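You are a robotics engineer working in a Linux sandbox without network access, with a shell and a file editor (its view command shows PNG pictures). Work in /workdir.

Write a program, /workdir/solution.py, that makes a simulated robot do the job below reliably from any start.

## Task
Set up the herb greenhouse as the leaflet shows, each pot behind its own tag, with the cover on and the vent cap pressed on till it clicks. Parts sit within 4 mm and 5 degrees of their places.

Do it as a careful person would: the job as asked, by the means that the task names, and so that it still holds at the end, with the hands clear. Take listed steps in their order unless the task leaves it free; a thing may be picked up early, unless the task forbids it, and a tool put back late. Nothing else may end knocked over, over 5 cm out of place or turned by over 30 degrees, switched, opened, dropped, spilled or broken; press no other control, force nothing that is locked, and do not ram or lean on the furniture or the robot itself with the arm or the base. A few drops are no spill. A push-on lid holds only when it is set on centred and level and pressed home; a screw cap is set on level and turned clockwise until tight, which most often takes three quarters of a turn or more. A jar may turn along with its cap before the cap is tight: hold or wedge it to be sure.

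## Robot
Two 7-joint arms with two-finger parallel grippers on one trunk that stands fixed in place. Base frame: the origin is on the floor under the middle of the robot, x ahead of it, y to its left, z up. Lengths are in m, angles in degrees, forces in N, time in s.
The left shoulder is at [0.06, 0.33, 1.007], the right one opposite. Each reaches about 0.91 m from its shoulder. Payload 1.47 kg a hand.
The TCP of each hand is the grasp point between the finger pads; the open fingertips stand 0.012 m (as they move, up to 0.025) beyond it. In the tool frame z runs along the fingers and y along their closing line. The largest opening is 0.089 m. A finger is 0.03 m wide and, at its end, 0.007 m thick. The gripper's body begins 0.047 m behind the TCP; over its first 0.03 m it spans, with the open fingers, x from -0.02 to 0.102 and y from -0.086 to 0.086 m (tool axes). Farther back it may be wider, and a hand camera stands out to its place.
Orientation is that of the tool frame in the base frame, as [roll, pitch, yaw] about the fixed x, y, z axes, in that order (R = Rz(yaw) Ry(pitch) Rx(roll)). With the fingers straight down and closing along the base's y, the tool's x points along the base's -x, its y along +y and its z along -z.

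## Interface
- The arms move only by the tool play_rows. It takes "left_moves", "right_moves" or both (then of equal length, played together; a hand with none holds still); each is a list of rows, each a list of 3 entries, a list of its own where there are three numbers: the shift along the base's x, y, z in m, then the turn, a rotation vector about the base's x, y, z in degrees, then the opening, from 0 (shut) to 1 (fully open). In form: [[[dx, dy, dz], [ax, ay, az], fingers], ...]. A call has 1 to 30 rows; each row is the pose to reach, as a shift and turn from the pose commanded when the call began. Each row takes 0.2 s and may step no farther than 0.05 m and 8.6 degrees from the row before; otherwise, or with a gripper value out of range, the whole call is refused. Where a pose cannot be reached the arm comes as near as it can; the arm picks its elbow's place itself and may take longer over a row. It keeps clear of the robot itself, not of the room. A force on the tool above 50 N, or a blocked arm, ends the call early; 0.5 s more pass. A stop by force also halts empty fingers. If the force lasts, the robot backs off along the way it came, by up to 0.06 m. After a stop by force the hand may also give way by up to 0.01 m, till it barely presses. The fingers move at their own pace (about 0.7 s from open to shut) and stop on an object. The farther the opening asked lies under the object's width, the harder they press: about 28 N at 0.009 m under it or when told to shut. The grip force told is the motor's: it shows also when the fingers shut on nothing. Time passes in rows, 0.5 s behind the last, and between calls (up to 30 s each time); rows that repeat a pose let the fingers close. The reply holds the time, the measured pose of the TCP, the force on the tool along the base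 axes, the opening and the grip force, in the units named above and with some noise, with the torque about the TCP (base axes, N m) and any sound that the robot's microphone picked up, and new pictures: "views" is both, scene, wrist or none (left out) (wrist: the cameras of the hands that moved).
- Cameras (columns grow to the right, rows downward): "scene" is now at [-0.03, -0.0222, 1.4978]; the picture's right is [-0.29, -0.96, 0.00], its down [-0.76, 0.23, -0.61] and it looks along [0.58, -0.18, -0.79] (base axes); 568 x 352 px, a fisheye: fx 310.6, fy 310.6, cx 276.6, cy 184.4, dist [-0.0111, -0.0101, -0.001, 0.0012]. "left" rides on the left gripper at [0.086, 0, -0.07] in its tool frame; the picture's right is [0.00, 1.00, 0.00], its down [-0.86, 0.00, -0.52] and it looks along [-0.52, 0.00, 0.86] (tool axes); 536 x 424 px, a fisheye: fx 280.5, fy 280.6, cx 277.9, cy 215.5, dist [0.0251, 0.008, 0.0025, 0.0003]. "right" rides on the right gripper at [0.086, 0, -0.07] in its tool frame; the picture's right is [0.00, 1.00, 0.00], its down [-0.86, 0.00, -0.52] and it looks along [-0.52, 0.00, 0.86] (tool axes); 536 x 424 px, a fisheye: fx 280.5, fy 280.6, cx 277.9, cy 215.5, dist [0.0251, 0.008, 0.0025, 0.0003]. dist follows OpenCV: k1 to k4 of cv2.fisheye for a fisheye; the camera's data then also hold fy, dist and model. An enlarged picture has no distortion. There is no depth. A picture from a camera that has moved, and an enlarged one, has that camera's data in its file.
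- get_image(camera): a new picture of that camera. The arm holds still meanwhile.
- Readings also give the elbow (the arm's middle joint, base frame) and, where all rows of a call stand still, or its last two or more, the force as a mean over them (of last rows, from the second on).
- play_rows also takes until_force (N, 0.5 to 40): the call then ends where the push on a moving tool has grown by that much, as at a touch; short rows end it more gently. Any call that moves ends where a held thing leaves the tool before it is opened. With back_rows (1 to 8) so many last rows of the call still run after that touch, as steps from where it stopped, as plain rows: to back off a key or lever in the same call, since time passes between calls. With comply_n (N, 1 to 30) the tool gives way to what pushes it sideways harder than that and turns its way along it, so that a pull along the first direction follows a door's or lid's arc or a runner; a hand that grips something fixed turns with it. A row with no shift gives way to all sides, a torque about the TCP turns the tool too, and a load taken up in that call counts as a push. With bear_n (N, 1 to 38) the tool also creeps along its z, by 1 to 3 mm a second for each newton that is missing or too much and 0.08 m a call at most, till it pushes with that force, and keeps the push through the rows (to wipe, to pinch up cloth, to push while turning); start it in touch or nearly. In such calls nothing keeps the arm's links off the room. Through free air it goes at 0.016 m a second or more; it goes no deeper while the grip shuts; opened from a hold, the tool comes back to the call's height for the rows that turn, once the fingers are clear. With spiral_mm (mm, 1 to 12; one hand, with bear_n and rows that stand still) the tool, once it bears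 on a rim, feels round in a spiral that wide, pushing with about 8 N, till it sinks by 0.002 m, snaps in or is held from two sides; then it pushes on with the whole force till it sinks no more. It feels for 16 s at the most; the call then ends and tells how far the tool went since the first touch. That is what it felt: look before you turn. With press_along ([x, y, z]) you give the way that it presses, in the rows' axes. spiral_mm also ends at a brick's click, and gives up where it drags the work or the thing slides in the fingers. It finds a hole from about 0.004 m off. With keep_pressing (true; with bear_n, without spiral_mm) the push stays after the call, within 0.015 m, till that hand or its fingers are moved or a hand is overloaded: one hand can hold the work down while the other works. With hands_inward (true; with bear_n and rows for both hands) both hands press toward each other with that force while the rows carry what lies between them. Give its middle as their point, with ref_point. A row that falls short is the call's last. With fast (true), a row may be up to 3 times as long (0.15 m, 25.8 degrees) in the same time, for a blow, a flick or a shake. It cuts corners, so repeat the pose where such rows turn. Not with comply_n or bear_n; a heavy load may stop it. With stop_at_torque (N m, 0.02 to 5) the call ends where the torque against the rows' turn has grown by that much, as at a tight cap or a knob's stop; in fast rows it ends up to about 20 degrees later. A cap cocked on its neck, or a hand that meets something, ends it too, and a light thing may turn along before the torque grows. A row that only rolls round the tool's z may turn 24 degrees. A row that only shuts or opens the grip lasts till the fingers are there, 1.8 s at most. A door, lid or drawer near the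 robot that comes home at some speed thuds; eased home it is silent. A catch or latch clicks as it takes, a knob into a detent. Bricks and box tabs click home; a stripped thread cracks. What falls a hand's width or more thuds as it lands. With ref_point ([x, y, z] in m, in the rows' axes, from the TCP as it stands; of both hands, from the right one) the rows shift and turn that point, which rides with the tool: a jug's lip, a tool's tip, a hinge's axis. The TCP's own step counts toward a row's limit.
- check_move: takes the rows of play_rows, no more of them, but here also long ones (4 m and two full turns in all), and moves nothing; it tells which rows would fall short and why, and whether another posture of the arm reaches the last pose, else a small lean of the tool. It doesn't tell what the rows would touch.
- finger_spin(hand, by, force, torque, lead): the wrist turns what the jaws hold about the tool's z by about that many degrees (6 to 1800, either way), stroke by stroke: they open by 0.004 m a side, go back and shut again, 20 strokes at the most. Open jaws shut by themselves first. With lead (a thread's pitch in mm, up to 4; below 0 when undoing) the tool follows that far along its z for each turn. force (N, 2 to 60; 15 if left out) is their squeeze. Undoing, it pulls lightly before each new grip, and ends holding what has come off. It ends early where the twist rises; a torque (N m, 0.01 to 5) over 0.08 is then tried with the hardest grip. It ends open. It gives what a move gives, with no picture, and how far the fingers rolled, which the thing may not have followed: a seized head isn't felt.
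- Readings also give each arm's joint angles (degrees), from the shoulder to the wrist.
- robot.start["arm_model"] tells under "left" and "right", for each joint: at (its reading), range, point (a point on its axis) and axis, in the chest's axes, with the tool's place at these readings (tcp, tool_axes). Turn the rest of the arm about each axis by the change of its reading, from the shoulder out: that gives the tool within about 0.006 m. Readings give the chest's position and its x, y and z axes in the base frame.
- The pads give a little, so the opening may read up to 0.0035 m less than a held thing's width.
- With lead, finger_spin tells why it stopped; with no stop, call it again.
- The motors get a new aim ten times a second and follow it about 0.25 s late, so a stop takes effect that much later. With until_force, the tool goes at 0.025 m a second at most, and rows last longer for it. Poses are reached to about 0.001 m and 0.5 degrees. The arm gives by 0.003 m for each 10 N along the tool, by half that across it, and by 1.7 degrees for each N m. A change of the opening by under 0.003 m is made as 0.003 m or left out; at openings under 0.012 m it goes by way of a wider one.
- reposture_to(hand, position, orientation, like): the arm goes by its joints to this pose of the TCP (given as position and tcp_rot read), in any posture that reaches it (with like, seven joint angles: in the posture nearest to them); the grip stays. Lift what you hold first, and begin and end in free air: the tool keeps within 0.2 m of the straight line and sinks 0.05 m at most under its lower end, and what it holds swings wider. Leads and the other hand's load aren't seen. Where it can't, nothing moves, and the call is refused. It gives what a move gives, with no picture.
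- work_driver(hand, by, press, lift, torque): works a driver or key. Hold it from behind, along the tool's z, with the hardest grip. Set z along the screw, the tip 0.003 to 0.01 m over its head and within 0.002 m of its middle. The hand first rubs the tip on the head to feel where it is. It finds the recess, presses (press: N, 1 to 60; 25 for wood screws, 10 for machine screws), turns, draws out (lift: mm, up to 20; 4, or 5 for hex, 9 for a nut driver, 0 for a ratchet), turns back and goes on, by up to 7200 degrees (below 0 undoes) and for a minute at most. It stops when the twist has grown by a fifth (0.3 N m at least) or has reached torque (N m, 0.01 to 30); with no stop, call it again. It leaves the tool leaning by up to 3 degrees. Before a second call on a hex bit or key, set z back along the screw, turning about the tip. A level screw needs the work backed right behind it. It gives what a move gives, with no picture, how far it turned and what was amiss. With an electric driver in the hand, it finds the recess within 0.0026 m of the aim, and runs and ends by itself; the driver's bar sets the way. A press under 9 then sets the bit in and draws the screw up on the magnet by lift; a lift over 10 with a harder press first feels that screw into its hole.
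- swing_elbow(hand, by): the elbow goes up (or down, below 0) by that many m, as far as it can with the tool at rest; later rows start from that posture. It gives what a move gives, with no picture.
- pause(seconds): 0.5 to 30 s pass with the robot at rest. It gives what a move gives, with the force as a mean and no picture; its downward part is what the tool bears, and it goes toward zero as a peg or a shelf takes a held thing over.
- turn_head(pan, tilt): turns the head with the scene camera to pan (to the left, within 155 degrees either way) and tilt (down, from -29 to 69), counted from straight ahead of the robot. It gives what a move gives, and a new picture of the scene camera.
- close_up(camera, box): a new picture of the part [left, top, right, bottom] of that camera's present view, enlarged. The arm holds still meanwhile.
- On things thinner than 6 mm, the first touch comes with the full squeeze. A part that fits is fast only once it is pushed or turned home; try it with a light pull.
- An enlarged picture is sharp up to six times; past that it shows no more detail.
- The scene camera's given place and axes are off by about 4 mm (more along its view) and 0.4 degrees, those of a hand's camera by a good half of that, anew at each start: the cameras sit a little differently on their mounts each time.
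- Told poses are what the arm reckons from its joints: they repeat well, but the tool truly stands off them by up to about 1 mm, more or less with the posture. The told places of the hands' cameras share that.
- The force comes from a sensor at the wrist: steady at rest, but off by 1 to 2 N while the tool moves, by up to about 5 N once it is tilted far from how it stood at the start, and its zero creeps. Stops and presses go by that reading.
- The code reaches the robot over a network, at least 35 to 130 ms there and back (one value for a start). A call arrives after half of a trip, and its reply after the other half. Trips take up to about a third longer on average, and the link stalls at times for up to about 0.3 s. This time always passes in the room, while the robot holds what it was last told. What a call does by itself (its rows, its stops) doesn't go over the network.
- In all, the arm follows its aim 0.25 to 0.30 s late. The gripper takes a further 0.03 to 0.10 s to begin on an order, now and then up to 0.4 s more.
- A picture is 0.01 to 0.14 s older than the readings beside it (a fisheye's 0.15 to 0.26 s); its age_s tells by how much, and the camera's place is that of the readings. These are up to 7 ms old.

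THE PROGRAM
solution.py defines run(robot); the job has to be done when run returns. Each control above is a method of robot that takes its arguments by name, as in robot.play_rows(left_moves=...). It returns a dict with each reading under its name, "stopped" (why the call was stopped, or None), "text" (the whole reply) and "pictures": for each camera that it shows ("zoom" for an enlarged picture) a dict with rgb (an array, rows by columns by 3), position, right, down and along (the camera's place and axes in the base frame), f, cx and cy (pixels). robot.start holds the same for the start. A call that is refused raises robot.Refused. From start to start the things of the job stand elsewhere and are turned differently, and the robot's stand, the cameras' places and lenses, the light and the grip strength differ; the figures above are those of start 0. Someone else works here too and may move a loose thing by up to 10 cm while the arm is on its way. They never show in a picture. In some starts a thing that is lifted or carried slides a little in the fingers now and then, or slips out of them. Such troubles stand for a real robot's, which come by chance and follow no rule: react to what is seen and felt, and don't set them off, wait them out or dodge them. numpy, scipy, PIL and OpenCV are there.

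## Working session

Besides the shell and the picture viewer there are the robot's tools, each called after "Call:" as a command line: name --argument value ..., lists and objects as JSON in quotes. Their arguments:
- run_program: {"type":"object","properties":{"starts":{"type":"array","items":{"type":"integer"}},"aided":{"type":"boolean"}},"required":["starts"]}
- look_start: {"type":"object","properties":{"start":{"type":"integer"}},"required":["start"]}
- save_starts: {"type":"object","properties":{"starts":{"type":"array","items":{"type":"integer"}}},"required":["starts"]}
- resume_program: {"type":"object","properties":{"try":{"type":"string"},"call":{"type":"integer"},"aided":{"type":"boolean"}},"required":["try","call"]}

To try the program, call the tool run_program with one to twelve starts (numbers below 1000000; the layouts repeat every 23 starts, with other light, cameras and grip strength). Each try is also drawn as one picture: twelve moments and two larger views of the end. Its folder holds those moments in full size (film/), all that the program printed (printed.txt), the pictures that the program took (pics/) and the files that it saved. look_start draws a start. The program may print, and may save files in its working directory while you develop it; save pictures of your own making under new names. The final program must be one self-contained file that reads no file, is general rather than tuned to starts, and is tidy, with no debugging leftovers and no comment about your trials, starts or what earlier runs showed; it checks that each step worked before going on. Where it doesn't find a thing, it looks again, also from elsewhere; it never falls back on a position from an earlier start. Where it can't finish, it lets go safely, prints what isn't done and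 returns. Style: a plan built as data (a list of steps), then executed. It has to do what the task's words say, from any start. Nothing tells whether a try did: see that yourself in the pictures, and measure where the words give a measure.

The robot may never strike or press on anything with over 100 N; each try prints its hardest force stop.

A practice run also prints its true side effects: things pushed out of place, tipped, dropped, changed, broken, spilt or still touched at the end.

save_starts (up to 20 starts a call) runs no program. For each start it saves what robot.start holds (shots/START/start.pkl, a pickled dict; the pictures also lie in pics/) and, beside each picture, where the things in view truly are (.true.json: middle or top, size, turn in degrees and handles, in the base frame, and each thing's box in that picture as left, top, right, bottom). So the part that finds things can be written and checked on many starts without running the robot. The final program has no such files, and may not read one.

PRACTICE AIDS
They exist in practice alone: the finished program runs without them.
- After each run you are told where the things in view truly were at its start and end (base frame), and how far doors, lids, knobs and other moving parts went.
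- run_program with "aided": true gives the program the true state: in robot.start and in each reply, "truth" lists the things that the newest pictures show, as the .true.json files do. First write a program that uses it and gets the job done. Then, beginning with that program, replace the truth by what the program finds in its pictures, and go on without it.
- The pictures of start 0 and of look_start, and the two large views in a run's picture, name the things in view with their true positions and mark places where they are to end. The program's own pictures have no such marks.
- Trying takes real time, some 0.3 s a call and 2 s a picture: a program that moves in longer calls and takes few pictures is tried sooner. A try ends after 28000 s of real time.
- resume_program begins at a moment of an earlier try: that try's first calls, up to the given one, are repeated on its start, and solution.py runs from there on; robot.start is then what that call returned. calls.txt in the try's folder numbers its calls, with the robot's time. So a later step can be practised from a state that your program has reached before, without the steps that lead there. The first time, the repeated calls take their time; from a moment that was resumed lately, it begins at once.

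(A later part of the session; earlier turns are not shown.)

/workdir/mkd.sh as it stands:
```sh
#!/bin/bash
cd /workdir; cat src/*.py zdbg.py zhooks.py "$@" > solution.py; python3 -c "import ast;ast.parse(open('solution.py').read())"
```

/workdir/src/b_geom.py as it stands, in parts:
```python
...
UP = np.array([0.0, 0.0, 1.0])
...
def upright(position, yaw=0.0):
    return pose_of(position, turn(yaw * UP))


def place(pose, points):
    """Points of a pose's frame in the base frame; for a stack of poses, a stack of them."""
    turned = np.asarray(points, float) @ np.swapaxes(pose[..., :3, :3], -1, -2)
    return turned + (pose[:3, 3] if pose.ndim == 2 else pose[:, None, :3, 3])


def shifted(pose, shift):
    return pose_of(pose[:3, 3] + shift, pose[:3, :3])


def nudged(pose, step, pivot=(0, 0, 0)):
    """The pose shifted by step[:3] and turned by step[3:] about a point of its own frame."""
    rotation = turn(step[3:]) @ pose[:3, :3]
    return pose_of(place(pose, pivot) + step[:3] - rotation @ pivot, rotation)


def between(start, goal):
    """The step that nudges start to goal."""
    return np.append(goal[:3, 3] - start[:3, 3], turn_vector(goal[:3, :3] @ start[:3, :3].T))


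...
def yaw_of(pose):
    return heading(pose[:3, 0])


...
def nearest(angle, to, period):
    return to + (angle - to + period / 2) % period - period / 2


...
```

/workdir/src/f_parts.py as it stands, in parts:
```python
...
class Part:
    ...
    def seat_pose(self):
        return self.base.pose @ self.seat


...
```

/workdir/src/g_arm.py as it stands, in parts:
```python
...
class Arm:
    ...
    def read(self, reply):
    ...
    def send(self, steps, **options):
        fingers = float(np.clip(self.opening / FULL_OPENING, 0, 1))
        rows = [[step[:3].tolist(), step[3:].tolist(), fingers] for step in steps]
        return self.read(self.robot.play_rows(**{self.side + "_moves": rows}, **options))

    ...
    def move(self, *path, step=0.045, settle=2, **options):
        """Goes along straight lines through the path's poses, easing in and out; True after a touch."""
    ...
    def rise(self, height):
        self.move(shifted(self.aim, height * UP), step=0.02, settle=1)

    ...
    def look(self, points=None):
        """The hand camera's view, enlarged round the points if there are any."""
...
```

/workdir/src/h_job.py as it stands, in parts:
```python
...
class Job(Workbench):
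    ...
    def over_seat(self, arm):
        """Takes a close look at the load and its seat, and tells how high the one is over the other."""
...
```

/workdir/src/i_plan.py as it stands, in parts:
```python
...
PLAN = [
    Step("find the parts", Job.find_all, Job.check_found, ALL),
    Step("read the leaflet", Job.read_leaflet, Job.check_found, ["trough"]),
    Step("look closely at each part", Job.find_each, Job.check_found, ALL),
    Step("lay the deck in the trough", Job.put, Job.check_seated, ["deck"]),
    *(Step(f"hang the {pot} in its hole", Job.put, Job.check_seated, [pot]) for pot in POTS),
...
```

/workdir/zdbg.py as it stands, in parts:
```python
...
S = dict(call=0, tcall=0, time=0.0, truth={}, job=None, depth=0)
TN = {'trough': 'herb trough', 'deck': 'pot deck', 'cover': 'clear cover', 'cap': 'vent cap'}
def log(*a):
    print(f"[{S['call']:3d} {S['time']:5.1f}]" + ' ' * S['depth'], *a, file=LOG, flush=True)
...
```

```bash
cd /workdir && cat > zprobe.py <<'E'
# practice only: feel out the clearance of deck and cover in the trough
_let_go = Job.let_go
def probe(self, arm, opening):
    part = arm.load
    if part and part.base is self.trough:
        base = arm.pose.copy(); R = self.trough.pose[:3, :3]
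        pivot = place(arm.held, (0, 0, 0))
        def at(dx, dy, dyaw, h): return nudged(base, np.array([*(R @ (dx, dy, 0) + h * UP), 0, 0, dyaw]), pivot)
        arm.move(at(0, 0, 0, 0.016), step=0.004)
        for axis, steps in ((0, (1, 2, 3, 4)), (1, (1, 2, 3, 4)), (2, (0.4, 0.8, 1.2, 1.6))):
            for sign in (1, -1):
                for s in steps:
                    o = np.zeros(3); o[axis] = sign * s * (0.001 if axis < 2 else 1)
                    arm.move(at(*o, 0.016), step=0.004, settle=3)
                    r0 = arm.read(self.robot.pause(seconds=0.5)); sd = arm.side
                    f0, m0 = np.array(r0[sd + '_wrist_force']), np.array(r0[sd + '_moment'])
                    got = np.array([*(R.T @ (place(arm.pose, pivot) - place(base, pivot)))[:2] * 1000, between(base, arm.pose)[5]])
                    hit = arm.move(at(*o, 0.002), step=0.0025, until_force=3)
                    h = (arm.pose - base)[2, 3] * 1000
                    line = f'PROBE {part.name} want {o * (1000, 1000, 1)} got {got.round(2).tolist()} hit {hit} h {h:.1f}'
                    if hit:
                        for k in range(3):
                            if k: arm.move(shifted(arm.aim, -0.0012 * UP), settle=2)
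                            r1 = arm.read(self.robot.pause(seconds=0.5))
                            f, m = np.array(r1[sd + '_wrist_force']) - f0, np.array(r1[sd + '_moment']) - m0
                            m = m + np.cross(arm.pose[:3, 3] - place(arm.pose, pivot), f)
                            f, m = R.T @ f, R.T @ m
                            line += f'\n      F {f} M {(m*1000).round()} at {(np.array([-m[1], m[0]]) / max(f[2], 0.1) * 1000).round()} h {(arm.pose - base)[2, 3] * 1000:.1f}'
                    log(line)
                    arm.move(at(*o, 0.016), step=0.004, settle=1)
                    if hit and h > 4: break
        arm.move(at(0, 0, 0, 0.016), step=0.004)
        arm.move(at(0, 0, 0, -0.001), step=0.0025, until_force=3)
        log('PROBE end', (arm.pose - base)[:3, 3] * 1000)
    _let_go(self, arm, opening)
Job.let_go = probe
PLAN[:] = [s for s in PLAN if s.title in ("find the parts", "read the leaflet", "lay the deck in the trough", "put the cover on")]
PLAN[-1] = PLAN[-1]._replace(back=0)
TRIES = 2
E
./mkd.sh zprobe.py
```

```text
(no output)
```

Call:
run_program --starts '[29,30]' --aided true

```text
start 29: the program ran to its end; ended at 798 s after 446 calls; force stops 0; side effects: none; picture: runs/032_start29/film.png
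truly, at the start (base frame, m): herb trough middle [0.696, -0.005, 0.771], turned -91.0 degrees; pot deck middle [0.669, -0.236, 0.777], turned 2.0 degrees; basil pot middle [0.675, 0.24, 0.789], turned -90.0 degrees; basil tag middle [0.766, 0.34, 0.775], turned -90.0 degrees; chives pot middle [0.765, 0.24, 0.789], turned -40.0 degrees; chives tag middle [0.636, 0.34, 0.775], turned -90.0 degrees; sage pot middle [0.601, 0.229, 0.789], turned 81.0 degrees; sage tag middle [0.701, 0.34, 0.775], turned -90.0 degrees; clear cover middle [0.674, -0.367, 0.798], turned 2.0 degrees; vent cap middle [0.575, 0.34, 0.757], turned -90.0 degrees; left herb greenhouse board middle [0.69, 0.285, 0.758], turned -90.0 degrees; right herb greenhouse board middle [0.671, -0.301, 0.751], turned -88.0 degrees
truly, at the end (base frame, m): herb trough middle [0.696, -0.004, 0.771], turned -91.0 degrees; pot deck middle [0.697, -0.003, 0.805], turned -91.0 degrees; basil pot middle [0.675, 0.24, 0.789], turned -90.0 degrees; basil tag middle [0.766, 0.34, 0.775], turned -90.0 degrees; chives pot middle [0.765, 0.24, 0.789], turned -40.0 degrees; chives tag middle [0.636, 0.34, 0.775], turned -90.0 degrees; sage pot middle [0.601, 0.229, 0.789], turned 81.0 degrees; sage tag middle [0.701, 0.34, 0.775], turned -90.0 degrees; clear cover middle [0.697, -0.004, 0.846], turned 90.0 degrees; vent cap middle [0.575, 0.34, 0.757], turned -90.0 degrees; right herb greenhouse board middle [0.671, -0.301, 0.751], turned -88.0 degrees
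put the cover on: the cover does not go down on its seat
put the cover on: the cover does not sit in its place
Not done: put the cover on
calls 446 time 798.1

start 30: the program ran to its end; ended at 716 s after 451 calls; force stops 0; side effects: none; picture: runs/032_start30/film.png
truly, at the start (base frame, m): herb trough middle [0.709, -0.002, 0.771], turned -100.0 degrees; pot deck middle [0.699, -0.239, 0.777], turned -1.0 degrees; basil pot middle [0.673, 0.243, 0.789], turned -89.0 degrees; basil tag middle [0.761, 0.345, 0.775], turned -89.0 degrees; chives pot middle [0.763, 0.245, 0.789], turned -39.0 degrees; chives tag middle [0.632, 0.342, 0.775], turned -89.0 degrees; sage pot middle [0.598, 0.236, 0.789], turned 26.0 degrees; sage tag middle [0.697, 0.344, 0.775], turned -89.0 degrees; clear cover middle [0.696, -0.37, 0.798], turned -1.0 degrees; vent cap middle [0.571, 0.341, 0.757], turned -89.0 degrees
truly, at the end (base frame, m): herb trough middle [0.709, -0.002, 0.771], turned -101.0 degrees; pot deck middle [0.71, -0.001, 0.805], turned -101.0 degrees; basil pot middle [0.673, 0.243, 0.789], turned -89.0 degrees; basil tag middle [0.761, 0.345, 0.775], turned -89.0 degrees; chives pot middle [0.763, 0.245, 0.789], turned -39.0 degrees; chives tag middle [0.632, 0.342, 0.775], turned -89.0 degrees; sage pot middle [0.598, 0.236, 0.789], turned 26.0 degrees; sage tag middle [0.697, 0.344, 0.775], turned -89.0 degrees; clear cover middle [0.712, -0.002, 0.847], turned 79.0 degrees; vent cap middle [0.571, 0.341, 0.757], turned -89.0 degrees
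lay the deck in the trough: the deck does not sit in its place
put the cover on: the cover does not sit in its place
The greenhouse is set up.
calls 451 time 716.2
```

```bash
cd /workdir && for s in 29 30; do echo "## $s"; grep -E "=== |TROUBLE|let go|PROBE|^      F|seated|load\(" runs/032_start$s/log.txt | sed 's/^\[[ 0-9.]*\] *//' | cut -c1-150 | awk '!/load\(/ || NR%4==0' | head -120; done
```

```text
## 29
=== PUT deck
load(13) deck sup 0.83 seen 0.96 moved [  0.9  -0.    6.4  -0.1 -10.   -0. ] | err [ 0.1 -0.9  0.3] yaw -0.5 true tilt 4
PROBE deck want [1. 0. 0.] got [0.79, 0.12, -0.07] hit False h 2.7
PROBE deck want [2. 0. 0.] got [1.7, -0.07, -0.07] hit False h 2.5
PROBE deck want [3. 0. 0.] got [3.01, -0.09, -0.05] hit False h 2.2
PROBE deck want [4. 0. 0.] got [3.6, 0.01, 0.1] hit False h 2.0
PROBE deck want [-1.  0.  0.] got [-1.09, -0.45, 0.1] hit False h 1.9
PROBE deck want [-2.  0.  0.] got [-2.1, -0.16, 0.1] hit True h 5.4
      F [ 2.5 -0.7 -0.4] M [121. -48.  43.] at [ 481. 1213.] h 6.6
      F [2.5 0.3 1.3] M [-19.  50. -22.] at [-38. -15.] h 6.3
      F [ 3.2 -0.6  1. ] M [47. 91. 50.] at [-91.  47.] h 3.9
PROBE deck want [0. 1. 0.] got [0.3, 0.34, -0.03] hit False h 2.4
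PROBE deck want [0. 2. 0.] got [-0.02, 1.69, 0.07] hit True h 11.8
      F [-0.3 -0.1  0.1] M [ 34. -45.  14.] at [451. 336.] h 12.4
      F [ 0.1 -0.1 -0.2] M [33. -4. 13.] at [ 36. 330.] h 10.9
      F [ 0.  -0.4  0.2] M [92.  8. 34.] at [-41. 460.] h 10.3
PROBE deck want [ 0. -1.  0.] got [-0.89, -0.64, 0.03] hit False h 2.7
PROBE deck want [ 0. -2.  0.] got [-0.08, -1.43, 0.03] hit True h 11.7
      F [ 0.1 -0.2  0.2] M [26. 20. 37.] at [-102.  129.] h 12.3
      F [0.1 0.  0.4] M [-0. 27. 20.] at [-68.  -0.] h 10.8
      F [0.1 0.1 0.9] M [-73.  34.  26.] at [-37. -81.] h 10.4
PROBE deck want [0.  0.  0.4] got [-0.2, -0.34, 0.03] hit False h 2.9
PROBE deck want [0.  0.  0.8] got [-0.09, -1.03, 0.45] hit True h 6.7
      F [-0.1  0.3  1.2] M [-229.   36.   -0.] at [ -30. -191.] h 6.9
      F [-0.4  0.3  3.2] M [-349.  146. -100.] at [ -46. -109.] h 6.6
      F [-0.4 -0.4  4.2] M [ 11. 185.   4.] at [-44.   3.] h 6.6
PROBE deck want [ 0.   0.  -0.4] got [0.05, -0.54, -0.55] hit False h 2.4
PROBE deck want [ 0.   0.  -0.8] got [-0.16, 0.16, -0.55] hit False h 2.4
PROBE deck want [ 0.   0.  -1.2] got [-0.06, -0.18, -1.03] hit False h 2.4
PROBE deck want [ 0.   0.  -1.6] got [-0.43, -0.49, -1.45] hit True h 13.1
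      F [-0.3  0.2  1.2] M [-195.   81.  -87.] at [ -67. -163.] h 13.2
      F [0.3 0.5 3.2] M [-114.  220.  -48.] at [-69. -36.] h 13.1
      F [0.6 0.3 4.3] M [-128.  327.   19.] at [-76. -30.] h 13.0
PROBE end [0.4 0.9 0.9]
let go deck over seat [0.3 1.  0.1]
seated deck sup 0.78 seen 1.00 moved [ 0.2  0.8 -2.6 -0.7  0.4  0. ] | err [ 0.1 -0.3 -1.9] yaw 0.3 true tilt 0
=== PUT cover
load(1) cover sup 0.87 seen 0.89 moved [ 0.5  0.4  0.5  0.2 -0.2 -0.1] | err [ 0.9 -1.4 -0.4] yaw 0.1 true tilt 0
load(1) cover sup 0.92 seen 0.89 moved [ 0.3  0.4 -0.4  0.3 -0.3  0. ] | err [ 0.3 -0.8 -1.4] yaw -0.5 true tilt 0
TROUBLE in put the cover does not go down on its seat
=== RECOVER
PROBE cover want [1. 0. 0.] got [0.35, -0.38, -0.0] hit False h 1.6
PROBE cover want [2. 0. 0.] got [2.25, -0.33, -0.0] hit False h 2.4
PROBE cover want [3. 0. 0.] got [3.29, 0.27, 0.04] hit False h 2.0
PROBE cover want [4. 0. 0.] got [3.89, 0.46, 0.04] hit False h 1.7
PROBE cover want [-1.  0.  0.] got [-0.76, -0.75, -0.02] hit False h 1.8
PROBE cover want [-2.  0.  0.] got [-2.01, 0.51, 0.04] hit False h 2.1
PROBE cover want [-3.  0.  0.] got [-3.84, 0.13, -0.0] hit False h 2.0
PROBE cover want [-4.  0.  0.] got [-4.35, 0.3, 0.04] hit False h 2.0
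PROBE cover want [0. 1. 0.] got [-0.26, 0.47, -0.02] hit False h 2.1
PROBE cover want [0. 2. 0.] got [-0.31, 1.99, -0.06] hit False h 1.5
PROBE cover want [0. 3. 0.] got [-0.1, 2.39, -0.08] hit False h 2.0
PROBE cover want [0. 4. 0.] got [-0.02, 3.96, -0.06] hit False h 1.8
PROBE cover want [ 0. -1.  0.] got [0.14, -1.65, 0.02] hit False h 2.0
PROBE cover want [ 0. -2.  0.] got [0.19, -1.92, -0.06] hit False h 1.5
PROBE cover want [ 0. -3.  0.] got [-0.22, -2.51, 0.04] hit False h 1.7
PROBE cover want [ 0. -4.  0.] got [0.01, -5.11, 0.02] hit False h 1.5
PROBE cover want [0.  0.  0.4] got [-0.65, 0.41, 0.04] hit False h 2.2
PROBE cover want [0.  0.  0.8] got [0.05, -0.5, 0.52] hit False h 1.4
PROBE cover want [0.  0.  1.2] got [0.07, -0.38, 1.02] hit False h 1.6
PROBE cover want [0.  0.  1.6] got [-0.11, 0.27, 1.58] hit False h 1.7
PROBE cover want [ 0.   0.  -0.4] got [-0.38, 0.24, -0.24] hit False h 2.0
PROBE cover want [ 0.   0.  -0.8] got [0.21, 0.21, -0.74] hit False h 2.0
PROBE cover want [ 0.   0.  -1.2] got [0.28, -0.41, -1.24] hit False h 1.7
PROBE cover want [ 0.   0.  -1.6] got [-0.3, -0.3, -1.78] hit False h 2.1
PROBE end [0.5 0.5 0.1]
let go cover over seat [ -27.6 -362.   -44.5]
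=== PUT cover
PROBE cover want [1. 0. 0.] got [0.41, -0.92, -0.01] hit True h 3.7
      F [-0.2 -0.5  1. ] M [105. -98. -19.] at [ 98. 105.] h 3.7
      F [-0.6  0.2  3.2] M [-105. -218.  -92.] at [ 68. -33.] h 3.4
      F [-1.2  0.1  4.8] M [-215. -290.  -42.] at [ 60. -45.] h 3.2
PROBE cover want [2. 0. 0.] got [1.39, 0.02, 0.1] hit True h 4.1
      F [ 0.2 -0.2  1.1] M [119. -15. -29.] at [ 13. 109.] h 4.0
      F [-0.3  0.2  3.1] M [   3. -177.  119.] at [57.  1.] h 3.7
      F [-0.7  0.1  4.5] M [-148. -229.    8.] at [ 51. -33.] h 3.3
PROBE cover want [-1.  0.  0.] got [-0.96, 0.3, -0.21] hit False h 2.3
PROBE cover want [-2.  0.  0.] got [-2.08, -0.0, 0.29] hit False h 2.2
PROBE cover want [-3.  0.  0.] got [-3.02, -0.12, -0.23] hit True h 4.2
      F [-0.3 -0.   0.8] M [ 89. -80. -21.] at [101. 111.] h 4.1
      F [0.5 0.3 3.6] M [66. 92.  1.] at [-26.  18.] h 4.0
      F [0.3 0.2 4.7] M [ 13. 131. -60.] at [-28.   3.] h 3.9
PROBE cover want [0. 1. 0.] got [0.11, 0.5, 0.27] hit True h 3.8
      F [0.3 0.3 1.2] M [-126.   -6.   40.] at [   5. -105.] h 3.8
      F [-0.   0.1  4.1] M [ 26.  30. 110.] at [-7.  6.] h 3.7
      F [0.1 0.3 4.8] M [-137.  -20.   70.] at [  4. -29.] h 3.7
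PROBE cover want [0. 2. 0.] got [0.31, 2.4, 0.04] hit True h 3.9
      F [-0.2  0.1  1.7] M [-175.  -32.  -41.] at [  19. -103.] h 3.9
      F [-0.1 -0.1  4.1] M [ 89.  77. 130.] at [-19.  22.] h 3.9
      F [ 0.  -0.2  5.2] M [ 56. 109. 200.] at [-21.  11.] h 3.9
PROBE cover want [0. 3. 0.] got [-0.31, 3.39, 0.04] hit False h 2.9
PROBE cover want [0. 4. 0.] got [-0.51, 3.48, 0.04] hit False h 3.9
PROBE cover want [ 0. -1.  0.] got [-0.13, -1.12, -0.36] hit False h 2.1
PROBE cover want [ 0. -2.  0.] got [-0.21, -2.33, 0.1] hit False h 3.0
PROBE cover want [ 0. -3.  0.] got [-0.4, -3.34, 0.1] hit False h 2.6
PROBE cover want [ 0. -4.  0.] got [0.1, -3.65, 0.09] hit False h 2.5
PROBE cover want [0.  0.  0.4] got [-0.55, 0.44, 0.09] hit False h 2.1
PROBE cover want [0.  0.  0.8] got [-0.08, 0.26, 0.59] hit True h 3.7
      F [-0.7 -0.4  2. ] M [-12. -23.  -1.] at [11. -6.] h 3.7
      F [-0.2 -0.1  4.3] M [-24.  27. 110.] at [-6. -6.] h 3.7
      F [-0.2 -0.3  4.9] M [126.  71.  10.] at [-15.  26.] h 3.7
PROBE cover want [0.  0.  1.2] got [-0.08, -0.05, 1.14] hit False h 4.0
PROBE cover want [0.  0.  1.6] got [-0.18, 0.34, 1.6] hit True h 3.8
      F [-0.1 -0.1  1.4] M [57. 32. -0.] at [-23.  40.] h 3.8
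      F [ 0.1 -0.3  4.4] M [119. 120. 161.] at [-27.  27.] h 3.8
      F [0.2 0.  5. ] M [ 64. 142.  71.] at [-28.  13.] h 3.8
PROBE cover want [ 0.   0.  -0.4] got [0.15, -0.01, -0.26] hit False h 2.0
PROBE cover want [ 0.   0.  -0.8] got [-0.12, -0.53, -0.76] hit False h 3.6
PROBE cover want [ 0.   0.  -1.2] got [-0.4, 0.35, -1.26] hit False h 3.4
PROBE cover want [ 0.   0.  -1.6] got [0.17, -0.81, -1.74] hit False h 3.0
PROBE end [-0.2  0.3  2.9]
let go cover over seat [-0.1  0.7  5.6]
TROUBLE in check_seated the cover does not sit in its place
seated cover sup 1.00 seen 1.00 moved [-4.3 -0.3  1.5  0.   0.   0.1] | err [-3.9 -1.7 -2.3] yaw -0.6 true tilt 5
seated cover sup 1.00 seen 1.00 moved [-4.4  0.7  1.3  0.   0.  -0.5] | err [-4.1 -0.7 -2.5] yaw -1.3 true tilt 5
=== RECOVER
## 30
=== PUT deck
load(1) deck sup 0.99 seen 0.96 moved [ 0.   0.1  0.1  0.7 -0.1 -0.1] | err [ 0.1 -1.   1.4] yaw -0.1 true tilt 0
PROBE deck want [1. 0. 0.] got [0.54, -0.79, -0.04] hit False h 2.3
PROBE deck want [2. 0. 0.] got [1.69, 0.14, -0.04] hit True h 10.1
      F [ 0.3  0.1 -0.1] M [ -9.  44. -12.] at [-444.  -91.] h 10.7
      F [0.3 0.2 0.2] M [ 21.  41. -16.] at [-205.  106.] h 9.3
      F [-0.2  0.1  2.2] M [ 91. -89.  38.] at [40. 41.] h 8.8
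PROBE deck want [-1.  0.  0.] got [-1.65, 0.37, 0.34] hit True h 12.4
      F [-0.2 -0.6  1. ] M [186.  64.  84.] at [-64. 186.] h 12.4
      F [-0.   0.2  3.3] M [ 38. 163. -17.] at [-49.  11.] h 12.4
      F [-0.5 -0.3  4.4] M [346. 196. 141.] at [-45.  79.] h 12.2
PROBE deck want [0. 1. 0.] got [-0.49, 0.57, -0.14] hit True h 11.2
      F [-0.   0.1  0.3] M [-16.  29.  -4.] at [-96. -55.] h 11.4
      F [0.3 0.4 1.8] M [221.  91. -64.] at [-51. 123.] h 11.0
      F [-0.2 -0.4  2.9] M [338. 113.  27.] at [-39. 116.] h 10.1
PROBE deck want [ 0. -1.  0.] got [0.11, -2.01, 0.02] hit True h 9.2
      F [ 0.1 -0.1  0. ] M [18. 27.  3.] at [-268.  184.] h 9.7
      F [0.  0.  1.5] M [-179.  -68.   10.] at [  46. -120.] h 8.8
      F [ 0.2 -0.4  1.9] M [-213.  -77.    4.] at [  41. -112.] h 7.7
PROBE deck want [0.  0.  0.4] got [-0.31, 0.75, 0.53] hit True h 11.8
      F [-0.3 -0.4  1.1] M [201.  47.  84.] at [-43. 183.] h 11.8
      F [0.2 0.4 2.5] M [296. 129. -67.] at [-52. 118.] h 11.7
      F [0.7 0.2 3.9] M [186. 215. -38.] at [-55.  48.] h 11.7
PROBE deck want [ 0.   0.  -0.4] got [-0.02, -0.13, -0.41] hit False h 1.6
PROBE deck want [ 0.   0.  -0.8] got [-0.31, 0.17, -0.9] hit True h 12.0
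      F [-0.3 -0.2  1.6] M [173.  84.  46.] at [-52. 108.] h 12.2
      F [-0.7 -0.4  3.6] M [183.  35.  -3.] at [-10.  51.] h 11.9
      F [-0.   0.2  4.1] M [206.  21. 143.] at [-5. 50.] h 11.9
PROBE end [ 1.   0.4 11.6]
let go deck over seat [ 1.6  0.4 12.8]
TROUBLE in check_seated the deck does not sit in its place
seated deck sup 1.00 seen 0.82 moved [ 0.4  1.1 12.6  1.3 -5.9  0.3] | err [-0.7 -0.7  1.2] yaw -0.4 true tilt 7
seated deck sup 0.93 seen 1.00 moved [ 0.9  0.8 12.6  1.3 -6.2  0.3] | err [-0.2 -0.9  1.3] yaw -0.5 true tilt 7
=== RECOVER
=== PUT deck
load(1) deck sup 0.98 seen 0.96 moved [-0.   0.3  0.4  1.4 -0.4  0.2] | err [-0.3 -0.3  1.4] yaw -0.7 true tilt 2
load(1) deck sup 0.98 seen 0.96 moved [-0.  0. -0.  0.  0.  0.] | err [-0.2 -1.3  1.6] yaw -0.6 true tilt 0
PROBE deck want [1. 0. 0.] got [0.81, -0.32, -0.04] hit False h 2.3
PROBE deck want [2. 0. 0.] got [2.15, 0.14, -0.04] hit True h 8.9
      F [0.5 0.3 0.5] M [-43. 107. -31.] at [-213.  -85.] h 9.0
      F [ 0.3 -0.   0.4] M [12. 77.  1.] at [-192.   30.] h 8.5
      F [-0.   0.2  0.1] M [-33. -13. -17.] at [ 128. -334.] h 7.1
PROBE deck want [-1.  0.  0.] got [-0.46, 0.15, 0.2] hit True h 13.3
      F [-0.2  0.4  1.2] M [ 11.  33. -34.] at [-27.   9.] h 13.3
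      F [ 0.1 -0.2  3.5] M [ 68. 133. -24.] at [-38.  19.] h 13.2
      F [-0.1 -0.5  4.5] M [ 58. 220.  -1.] at [-49.  13.] h 13.2
PROBE deck want [0. 1. 0.] got [0.23, 1.48, -0.34] hit True h 11.2
      F [0.  0.4 0.8] M [ 65.  55. -15.] at [-68.  82.] h 11.9
      F [ 0.5 -0.3  2. ] M [283. 158.  11.] at [-79. 141.] h 11.0
      F [ 0.2 -1.   3.2] M [393. 201.  56.] at [-63. 123.] h 10.6
PROBE deck want [ 0. -1.  0.] got [0.0, -0.76, 0.1] hit True h 7.4
      F [0.2 0.5 2. ] M [-250.   86.   20.] at [ -43. -125.] h 8.0
      F [0.4 1.  3. ] M [-388.  147.   23.] at [ -49. -129.] h 7.6
      F [0.2 0.6 4.3] M [-413.  221.   16.] at [-51. -96.] h 7.5
PROBE deck want [0.  0.  0.4] got [0.69, -0.1, 0.1] hit True h 2.3
      F [ 0.  -0.1  0.2] M [40. 25. 24.] at [-125.  202.] h 2.5
      F [0.  0.  0.7] M [89. 42.  0.] at [-60. 126.] h 2.4
      F [ 0.2 -1.2  2.7] M [375. 138.  53.] at [-51. 139.] h 1.4
PROBE deck want [0.  0.  0.8] got [0.78, -0.95, 0.67] hit True h 6.4
      F [-1.6  0.4  0.1] M [ 15. -29. 155.] at [286. 154.] h 7.9
      F [-1.3  0.1 -0.1] M [ 81.   3. 188.] at [-28. 813.] h 6.3
      F [-1.4 -0.2  0.9] M [174.  64. 206.] at [-71. 194.] h 4.8
PROBE deck want [ 0.   0.  -0.4] got [-0.17, 0.3, -0.16] hit False h 2.1
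PROBE deck want [ 0.   0.  -0.8] got [0.07, 0.04, -0.66] hit False h 2.1
PROBE deck want [ 0.   0.  -1.2] got [-0.36, 0.05, -1.1] hit True h 3.8
      F [-0.5  0.1 -0.3] M [  -8. -109.    7.] at [1089.  -83.] h 4.2
      F [-0.4  0.1 -0.2] M [-14. -73.  -4.] at [ 728. -143.] h 3.1
      F [-0.1  0.1  0.2] M [-59. -17.  17.] at [  85. -296.] h 2.2
PROBE deck want [ 0.   0.  -1.6] got [-0.38, 0.25, -1.42] hit True h 4.3
      F [-0.4 -0.2  0.3] M [ 23. -38.  17.] at [125.  76.] h 4.6
      F [-0.1 -0.3  0.3] M [51.  4. 32.] at [-15. 171.] h 4.0
      F [-0.5 -0.2  0.2] M [ 37. -62.  18.] at [310. 183.] h 2.5
PROBE end [ 0.   0.4 13.7]
let go deck over seat [-0.4 -1.2 14.5]
seated deck sup 0.94 seen 1.00 moved [ 1.4 -0.3  0.2 -0.6  0.1 -0. ] | err [-0.  -0.8  0.9] yaw -0.7 true tilt 0
=== PUT cover
PROBE cover want [1. 0. 0.] got [0.65, -0.5, -0.0] hit False h 1.9
PROBE cover want [2. 0. 0.] got [1.61, 0.3, -0.0] hit True h 7.3
      F [0.2 0.1 1.3] M [-32. -62.  30.] at [ 47. -24.] h 7.2
      F [-0.2  0.7  3.3] M [-287. -148.   28.] at [ 45. -87.] h 7.0
      F [-0.5  0.3  4.8] M [-126. -185.  128.] at [ 39. -26.] h 6.8
PROBE cover want [-1.  0.  0.] got [-0.87, 0.6, 0.33] hit True h 3.9
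      F [ 0.3 -0.1  1.2] M [ 16. 120.  11.] at [-100.   13.] h 3.8
      F [1.1 0.2 3.5] M [121. 212. -16.] at [-60.  35.] h 3.7
      F [ 0.  -0.6  5.2] M [183.  42.  91.] at [-8. 35.] h 3.7
PROBE cover want [-2.  0.  0.] got [-2.12, -0.4, -0.08] hit True h 4.3
      F [-0.3  0.   1.1] M [103. -22. -21.] at [20. 93.] h 4.2
      F [0.6 0.2 3.9] M [-31. 161.  41.] at [-41.  -8.] h 4.1
      F [ 0.4 -0.2  5. ] M [102. 216. -18.] at [-43.  20.] h 4.0
PROBE cover want [0. 1. 0.] got [0.02, 0.89, 0.36] hit True h 7.7
      F [0.1 0.2 2.1] M [-233.   22. -110.] at [ -11. -111.] h 7.7
      F [0.2 0.5 4.3] M [-140.   88.  159.] at [-20. -32.] h 7.7
      F [-0.3  0.6  5. ] M [-247.  -57. -192.] at [ 11. -49.] h 7.6
PROBE cover want [ 0. -1.  0.] got [-0.25, -0.57, -0.2] hit False h 2.2
PROBE cover want [ 0. -2.  0.] got [-0.37, -2.4, 0.3] hit False h 2.4
PROBE cover want [ 0. -3.  0.] got [-0.3, -3.22, -0.2] hit False h 2.0
PROBE cover want [ 0. -4.  0.] got [-0.25, -4.34, -0.2] hit True h 5.4
      F [-0.1 -0.2  0.2] M [ 48. -32.  10.] at [160. 242.] h 6.5
      F [0.2 0.1 0.1] M [-35.  16.  20.] at [-159. -347.] h 5.8
      F [0.  0.5 1.1] M [-164.  -79.   29.] at [  72. -149.] h 4.7
PROBE cover want [0.  0.  0.4] got [0.32, -0.95, 0.3] hit True h 6.2
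      F [-0.1 -0.3  0.6] M [53. -1. 10.] at [ 1. 88.] h 6.3
      F [-0.2 -0.1  0.4] M [22. -7. -0.] at [18. 55.] h 5.2
      F [-0.5 -0.4  0.4] M [  83. -101.  -10.] at [253. 207.] h 4.3
PROBE cover want [ 0.   0.  -0.4] got [0.72, 0.08, 0.02] hit True h 3.7
      F [0.  0.  1.7] M [-123.  142.  -10.] at [-84. -73.] h 3.6
      F [1.1 0.3 3.8] M [ 64. 242.   3.] at [-64.  17.] h 3.5
      F [0.4 0.3 5.5] M [-149.   97. -159.] at [-18. -27.] h 3.4
PROBE cover want [ 0.   0.  -0.8] got [-0.63, -0.07, -0.43] hit True h 3.9
      F [-0.1  0.6  0.5] M [-187.  -15.  -31.] at [  29. -375.] h 4.5
      F [0.9 0.8 3.7] M [-176.  154.   -9.] at [-42. -48.] h 3.6
      F [0.6 0.5 4.9] M [-110.  176.   11.] at [-36. -23.] h 3.5
PROBE cover want [ 0.   0.  -1.2] got [-0.01, 0.01, -1.34] hit True h 3.6
      F [ 0.2 -0.1  2.1] M [-58.  66.   1.] at [-31. -27.] h 3.7
      F [0.7 0.  4.1] M [-48. 147.  82.] at [-36. -12.] h 3.5
      F [0.  0.  5.1] M [ -58.   19. -120.] at [ -4. -11.] h 3.5
PROBE cover want [ 0.   0.  -1.6] got [0.44, 0.45, -1.4] hit True h 3.5
      F [-0.2 -0.1  1.5] M [-53.  52. -20.] at [-35. -35.] h 3.6
      F [1.2 0.2 3.3] M [125. 152. 193.] at [-46.  38.] h 3.5
      F [ 0.2 -0.7  5.1] M [226. 165. 281.] at [-32.  44.] h 3.5
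```

```bash
cd /workdir
cat > zprobe.py <<'E'
# practice only: try wiggling deck and cover into the trough from wrong places
_let_go = Job.let_go
def wiggle(self, arm, size, rounds):
    part = arm.load; pivot = place(arm.held, part.centre); R = self.trough.pose[:3, :3]
    phases = np.linspace(0, 2 * np.pi, 29)[1:, None] * rounds
    waves = np.vstack([np.sin(phases), np.zeros((2, 3))]) * size
    poses = [nudged(arm.aim, np.array([*(R[:, :2] @ w[:2]), 0, 0, w[2]]), pivot) for w in waves]
    r = arm.send([between(arm.aim, p) for p in poses], bear_n=4, press_along=[0, 0, -1])
    arm.aim = arm.pose
    return r
def probe(self, arm, opening):
    part = arm.load
    if part and part.base is self.trough and (part.pose - part.seat_pose())[2, 3] > -0.01:
        rng = np.random.default_rng(int(abs(self.trough.pose[0, 3]) * 1e6))
        spin = upright((0, 0, 0), nearest(0, yaw_of(part.pose) - yaw_of(part.seat_pose()), 180))
        for k in range(9):
            o = rng.uniform(-1, 1, 3) * (0.003, 0.003, 1.2) * (k < 8)
            def tool(h): return nudged(part.seat_pose() @ spin, np.array([o[0], o[1], h, 0, 0, o[2]])) @ inv(arm.held)
            arm.rise(0.06 if part.shape.clear else 0.025)
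            self.over_seat(arm); arm.move(tool(0.06 if part.shape.clear else 0.025)); self.over_seat(arm)
            arm.move(tool(0.02), tool(-0.006), step=0.0025, until_force=3)
            hs = [(part.pose - part.seat_pose())[2, 3] * 1000]
            for size, rounds in (((0.0025, 0.0025, 0.9), (3, 2, 5)), ((0.004, 0.004, 1.4), (2, 3, 4)), ((0.004, 0.004, 1.4), (4, 1, 3)), ((0.005, 0.005, 1.6), (1, 4, 3))):
                if hs[-1] < 1.5: break
                r = wiggle(self, arm, np.array(size), np.array(rounds))
                hs.append((part.pose - part.seat_pose())[2, 3] * 1000)
                if k == 0: log(r['text'][:300].replace('\n', ' | '))
            arm.look(); t = S['truth']
            log('PROBE', part.name, o * (1000, 1000, 1), 'heights', np.array(hs), 'F', arm.force, [(t[n][0]['centre'], t[n][0]['yaw'], t[n][0]['tilt']) for n in (TN[part.name], 'herb trough')])
    _let_go(self, arm, opening)
Job.let_go = probe
PLAN[:] = [s for s in PLAN if s.title in ("find the parts", "read the leaflet", "lay the deck in the trough", "put the cover on")]
PLAN[-1] = PLAN[-1]._replace(back=0)
TRIES = 2
E
./mkd.sh zprobe.py
```

```text
(no output)
```

Call:
run_program --starts '[30,28]' --aided true

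```text
start 30: the program ran to its end; ended at 544 s after 262 calls; force stops 0; side effects: none; picture: runs/033_start30/film.png
truly, at the start (base frame, m): herb trough middle [0.709, -0.002, 0.771], turned -100.0 degrees; pot deck middle [0.699, -0.239, 0.777], turned -1.0 degrees; basil pot middle [0.673, 0.243, 0.789], turned -89.0 degrees; basil tag middle [0.761, 0.345, 0.775], turned -89.0 degrees; chives pot middle [0.763, 0.245, 0.789], turned -39.0 degrees; chives tag middle [0.632, 0.342, 0.775], turned -89.0 degrees; sage pot middle [0.598, 0.236, 0.789], turned 26.0 degrees; sage tag middle [0.697, 0.344, 0.775], turned -89.0 degrees; clear cover middle [0.696, -0.37, 0.798], turned -1.0 degrees; vent cap middle [0.571, 0.341, 0.757], turned -89.0 degrees
truly, at the end (base frame, m): herb trough middle [0.708, -0.002, 0.771], turned -100.0 degrees; pot deck middle [0.709, -0.002, 0.805], turned -100.0 degrees; basil pot middle [0.673, 0.243, 0.789], turned -89.0 degrees; basil tag middle [0.761, 0.345, 0.775], turned -89.0 degrees; chives pot middle [0.763, 0.245, 0.789], turned -39.0 degrees; chives tag middle [0.632, 0.342, 0.775], turned -89.0 degrees; sage pot middle [0.598, 0.236, 0.789], turned 26.0 degrees; sage tag middle [0.697, 0.344, 0.775], turned -89.0 degrees; clear cover middle [0.708, -0.001, 0.842], turned 80.0 degrees; vent cap middle [0.571, 0.341, 0.757], turned -89.0 degrees
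lay the deck in the trough: the deck does not go down on its seat
The greenhouse is set up.
calls 262 time 543.6

start 28: the program ran to its end; ended at 552 s after 224 calls; force stops 2, the hardest at 50 N; side effects: none; picture: runs/033_start28/film.png
truly, at the start (base frame, m): herb trough middle [0.706, 0.112, 0.771], turned -84.0 degrees; pot deck middle [0.696, -0.153, 0.777], turned -3.0 degrees; basil pot middle [0.675, 0.34, 0.789], turned -90.0 degrees; basil tag middle [0.765, 0.44, 0.775], turned -90.0 degrees; chives pot middle [0.75, 0.338, 0.789], turned -91.0 degrees; chives tag middle [0.635, 0.44, 0.775], turned -90.0 degrees; sage pot middle [0.585, 0.34, 0.789], turned 10.0 degrees; sage tag middle [0.7, 0.44, 0.775], turned -90.0 degrees; clear cover middle [0.69, -0.284, 0.798], turned -3.0 degrees; vent cap middle [0.575, 0.44, 0.757], turned -90.0 degrees; left herb greenhouse board middle [0.69, 0.385, 0.758], turned -90.0 degrees
truly, at the end (base frame, m): herb trough middle [0.716, 0.116, 0.771], turned -82.0 degrees; pot deck middle [0.716, 0.115, 0.805], turned -82.0 degrees; basil pot middle [0.675, 0.34, 0.789], turned -90.0 degrees; basil tag middle [0.765, 0.44, 0.775], turned -90.0 degrees; chives pot middle [0.75, 0.338, 0.789], turned -91.0 degrees; chives tag middle [0.635, 0.44, 0.775], turned -90.0 degrees; sage pot middle [0.585, 0.34, 0.789], turned 10.0 degrees; sage tag middle [0.7, 0.44, 0.775], turned -90.0 degrees; clear cover middle [0.706, 0.113, 0.847], turned 97.0 degrees; vent cap middle [0.575, 0.44, 0.757], turned -90.0 degrees; left herb greenhouse board middle [0.69, 0.385, 0.758], turned -90.0 degrees
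put the cover on: the cover is no longer where it was
put the cover on: the cover does not sit in its place
Not done: put the cover on
calls 224 time 552.4
```

```bash
cd /workdir && for s in 30 28; do echo "## $s"; grep -E "=== |TROUBLE|let go|PROBE|REFUSED|stopped in.*(above|block|50)|time: " runs/033_start$s/log.txt | cut -c1-260; done
```

```text
## 30
[  9  21.9] === PUT deck
[ 69 107.5]  TROUBLE in put the deck does not go down on its seat
[ 69 107.5] === RECOVER
[ 71 114.8]   let go deck over seat [ -11.1 -236.7  -28.3]
[ 74 119.3] === PUT deck
[100 186.8]  time: 186.8 | left_position: [0.4502, 0.5279, 1.0499] | left_tcp_rot: [-179.9, -9.9, -0.1] | left_wrist_force: [0.2, 0.2, -0.1] | left_mean force: [0.14, 0.05, 0.04] | left_moment: [-0.03, 0.02, -0.02] | left_width: 0.0888 | left_grasp_force: 0.0 
[101 186.8]  PROBE deck [ 2.2 -0.2 -0.5] heights [13.   1.1] F [-2.1 -1.   4.3] [([0.71, -0.002, 0.805], -101.0, 0), ([0.709, -0.002, 0.771], -100.0, 0)]
[109 205.6]  PROBE deck [ 0.3  2.1 -1.1] heights [13.2  6.6  0.8] F [-1.6 -3.5  4.1] [([0.71, -0.001, 0.805], -100.0, 0), ([0.709, -0.002, 0.771], -100.0, 0)]
[117 224.5]  PROBE deck [ 1.3  2.7 -0.8] heights [13.   6.8  1. ] F [-2.  -3.8  4.5] [([0.71, -0.001, 0.805], -101.0, 0), ([0.71, -0.002, 0.771], -101.0, 0)]
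[125 243.4]  PROBE deck [-1.3 -2.   1.2] heights [13.1  6.8  0.7] F [-0.3 -0.3  4.4] [([0.708, -0.003, 0.805], -100.0, 0), ([0.708, -0.003, 0.771], -100.0, 0)]
[132 255.7]  PROBE deck [-2.5  0.5 -0.8] heights [13.2  1.2] F [-0.7 -2.   3.9] [([0.707, -0.002, 0.805], -100.0, 0), ([0.708, -0.003, 0.771], -100.0, 0)]
[139 268.1]  PROBE deck [-1.2  0.7  0.2] heights [11.6  0.8] F [-1.3 -2.4  4.5] [([0.707, -0.002, 0.805], -100.0, 0), ([0.708, -0.003, 0.771], -100.0, 0)]
[146 280.6]  PROBE deck [ 0.1 -1.3 -0.1] heights [10.2  1. ] F [-0.7  0.1  3.2] [([0.708, -0.003, 0.806], -101.0, 2), ([0.708, -0.003, 0.771], -100.0, 0)]
[153 292.9]  PROBE deck [-0.7 -0.1 -0.7] heights [12.8  1. ] F [-0.8 -0.9  4.1] [([0.708, -0.002, 0.805], -101.0, 0), ([0.708, -0.003, 0.771], -100.0, 0)]
[159 299.6]  PROBE deck [-0.  0. -0.] heights [1.] F [0.3 0.  0.7] [([0.709, -0.002, 0.805], -100.0, 0), ([0.708, -0.003, 0.771], -100.0, 0)]
[159 299.6]  let go deck over seat [ 0. -0.  1.]
[162 302.6] === PUT cover
[184 342.5]  PROBE cover [ 1.1 -1.9  0.2] heights [0.3] F [0.8 0.2 0.7] [([0.709, -0.003, 0.843], 80.0, 0), ([0.708, -0.003, 0.771], -100.0, 0)]
[193 365.6]  PROBE cover [-1.5  1.1  0.5] heights [7.9 4.8 0.1] F [ 0.6 -2.3  2.9] [([0.706, -0.001, 0.843], 80.0, 0), ([0.708, -0.003, 0.771], -100.0, 0)]
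[204 401.7]  PROBE cover [-2.4  2.5 -0.8] heights [8.2 5.6 3.8 4.2 0.5] F [ 2.2 -1.9  3.5] [([0.706, -0.001, 0.843], 80.0, 1), ([0.708, -0.003, 0.771], -100.0, 0)]
[215 437.9]  PROBE cover [-2.9 -0.3 -0.5] heights [7.7 4.2 3.7 3.6 3.2] F [ 0.7 -0.6  2.2] [([0.701, -0.002, 0.847], 80.0, 5), ([0.708, -0.003, 0.771], -100.0, 0)]
[222 448.4]  PROBE cover [-0.1  1.4  0.2] heights [0.3] F [ 0.6 -0.4  1. ] [([0.708, -0.001, 0.843], 80.0, 0), ([0.708, -0.003, 0.771], -100.0, 0)]
[231 471.5]  PROBE cover [ 0.2  1.1 -0.5] heights [7.7 4.6 0.3] F [ 1.1 -1.8  2.8] [([0.707, -0.001, 0.843], 80.0, 0), ([0.708, -0.002, 0.771], -100.0, 0)]
[239 487.9]  PROBE cover [ 0.6  0.7 -1.2] heights [8.4 0.2] F [ 0.8 -1.1  0.8] [([0.708, -0.001, 0.842], 80.0, 0), ([0.708, -0.002, 0.771], -100.0, 0)]
[250 524.1]  PROBE cover [ 2.8 -1.4 -0. ] heights [7.5 5.5 4.9 4.6 4.5] F [-0.2  0.3  2.7] [([0.712, -0.005, 0.847], 80.0, 4), ([0.708, -0.002, 0.771], -100.0, 0)]
[257 534.7]  PROBE cover [-0. -0.  0.] heights [-0.2] F [0.8 0.  1. ] [([0.708, -0.001, 0.843], 80.0, 0), ([0.708, -0.002, 0.771], -100.0, 0)]
[257 534.7]  let go cover over seat [ 0.3  0.4 -0.2]
## 28
[  9  22.5] === PUT deck
[ 37  74.5]  time: 74.5 | left_position: [0.45, 0.5277, 1.0501] | left_tcp_rot: [-179.9, -10.1, 0.0] | left_wrist_force: [-0.3, 0.1, -0.1] | left_mean force: [-0.21, 0.07, -0.08] | left_moment: [-0.02, -0.05, -0.01] | left_width: 0.0889 | left_grasp_force: 0.0
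[ 38  74.5]  PROBE deck [-0.7 -0.2 -0.7] heights [10.7 -0.2] F [-0.8 -1.3  4.1] [([0.706, 0.113, 0.805], -84.0, 0), ([0.706, 0.112, 0.771], -84.0, 0)]
[ 45  87.1]  PROBE deck [-1.8  1.7  0.8] heights [12.1 -0.2] F [-1.9 -3.   5. ] [([0.705, 0.113, 0.805], -84.0, 0), ([0.706, 0.112, 0.771], -84.0, 0)]
[ 52  99.8]  PROBE deck [1.2 1.5 0.3] heights [12.  1.] F [-3.9 -3.7  3.9] [([0.706, 0.113, 0.81], -84.0, 5), ([0.706, 0.112, 0.771], -84.0, 0)]
[ 59 112.3]  PROBE deck [-2.7 -3.  -0.2] heights [12. -0.] F [-0.7 -0.1  4.5] [([0.705, 0.111, 0.805], -84.0, 0), ([0.706, 0.112, 0.771], -84.0, 0)]
[ 66 125.2]  PROBE deck [-0.9 -2.9  0.2] heights [ 7.2 -0.1] F [-1.   0.7  4. ] [([0.706, 0.111, 0.805], -84.0, 0), ([0.706, 0.112, 0.771], -84.0, 0)]
[ 73 138.7]  PROBE deck [ 0.6 -1.2 -0.2] heights [1.9 0.4] F [-1.2  0.2  3.5] [([0.706, 0.111, 0.808], -84.0, 3), ([0.706, 0.112, 0.771], -84.0, 0)]
[ 80 151.8]  PROBE deck [ 1.5 -0.6  0.1] heights [3.9 0.7] F [-4.  -1.6  3.8] [([0.706, 0.112, 0.809], -84.0, 5), ([0.706, 0.112, 0.771], -84.0, 0)]
[ 87 164.5]  PROBE deck [-2.  -0.3 -1. ] heights [11.9 -0.1] F [-1.3 -3.7  4.5] [([0.705, 0.113, 0.805], -84.0, 0), ([0.706, 0.112, 0.771], -84.0, 0)]
[ 94 177.0]  PROBE deck [-0.  0. -0.] heights [12.  0.] F [-2.  -1.7  4.5] [([0.707, 0.113, 0.805], -84.0, 0), ([0.706, 0.112, 0.771], -84.0, 0)]
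[ 94 177.0]  let go deck over seat [0.1 0.  0. ]
[ 97 180.9] === PUT cover
[103 191.7]   TROUBLE in approach the cover is no longer where it was
[103 191.7]  TROUBLE in put the cover is no longer where it was
[103 191.7] === RECOVER
[104 193.4] === PUT cover
[125 241.2]  time: 241.2 | left_position: [0.4501, 0.5277, 1.0501] | left_tcp_rot: [-179.9, -10.1, 0.0] | left_wrist_force: [-0.1, 0.4, 0.5] | left_mean force: [-0.19, 0.48, 0.5] | left_moment: [-0.05, -0.02, -0.01] | left_width: 0.0889 | left_grasp_force: 0.1
[126 247.8]  time: 247.8 | left_position: [0.4501, 0.5278, 1.0501] | left_tcp_rot: [-179.9, -10.1, 0.0] | left_wrist_force: [-0.2, 0.4, 0.6] | left_mean force: [-0.23, 0.37, 0.63] | left_moment: [-0.05, -0.03, 0.0] | left_width: 0.0889 | left_grasp_force: 0.1 
[127 254.4]  time: 254.4 | left_position: [0.45, 0.5278, 1.0501] | left_tcp_rot: [-179.9, -10.1, 0.0] | left_wrist_force: [-0.2, 0.5, 0.5] | left_mean force: [-0.23, 0.53, 0.54] | left_moment: [-0.06, -0.04, 0.0] | left_width: 0.0889 | left_grasp_force: 0.0 | 
[128 261.0]  time: 261.0 | left_position: [0.4501, 0.5277, 1.0501] | left_tcp_rot: [-179.9, -10.1, 0.0] | left_wrist_force: [-0.2, 0.4, 0.6] | left_mean force: [-0.29, 0.43, 0.64] | left_moment: [-0.05, -0.03, 0.0] | left_width: 0.0889 | left_grasp_force: 0.0 
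[129 261.0]  PROBE cover [ 0.2  0.5 -0. ] heights [ 7.   3.7  3.5  2.7 -1.7] F [ 0.2 -0.9  2.5] [([0.706, 0.112, 0.842], 96.0, 0), ([0.706, 0.112, 0.771], -84.0, 0)]
[140 297.5]  PROBE cover [2.2 2.4 1.2] heights [ 7.5  5.5  4.   3.2 -1.5] F [-0.5 -1.5  2.9] [([0.707, 0.112, 0.842], 96.0, 0), ([0.706, 0.112, 0.771], -84.0, 0)]
[151 333.7]  PROBE cover [ 2.1 -0.7 -0.8] heights [ 7.4  4.5  4.2  3.6 -1.2] F [-1.1 -1.   2.4] [([0.708, 0.111, 0.842], 96.0, 0), ([0.706, 0.112, 0.771], -84.0, 0)]
[162 370.2]  PROBE cover [2.3 0.5 0.9] heights [ 7.6  5.4  4.   3.7 -1.1] F [-0.3 -1.2  2. ] [([0.708, 0.112, 0.842], 96.0, 0), ([0.706, 0.112, 0.771], -84.0, 0)]
[172 399.9]  PROBE cover [-0.4 -3.  -0.5] heights [7.6 4.3 4.3 0.2] F [-0.5  0.4  3.8] [([0.706, 0.111, 0.842], 96.0, 0), ([0.706, 0.112, 0.771], -84.0, 0)]
[183 429.5]  PROBE cover [1.5 2.6 0.9] heights [7.8 5.9 8.4 8.5 7.7] F [0.7 0.3 2.4] [([0.708, 0.12, 0.851], 97.0, 0), ([0.716, 0.116, 0.771], -82.0, 0)]
[194 465.9]  PROBE cover [-1.3 -1.5  0.3] heights [7.9 7.8 6.4 5.  4.9] F [-0.8  2.6  2.5] [([0.701, 0.112, 0.848], 98.0, 4), ([0.716, 0.116, 0.771], -82.0, 0)]
[205 502.5]  PROBE cover [2.2 0.9 0.9] heights [7.9 7.  6.4 6.1 5.9] F [-0.2  0.3  1.8] [([0.706, 0.113, 0.848], 97.0, 3), ([0.716, 0.116, 0.771], -82.0, 0)]
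[216 538.8]  PROBE cover [0. 0. 0.] heights [8.  7.9 7.  8.  6.7] F [-0.9  0.8  2.6] [([0.704, 0.113, 0.849], 97.0, 2), ([0.716, 0.116, 0.771], -82.0, 0)]
[216 538.8]  let go cover over seat [-1.8  2.   6.7]
[221 545.1]  TROUBLE in check_seated the cover does not sit in its place
[221 545.1] === RECOVER
```

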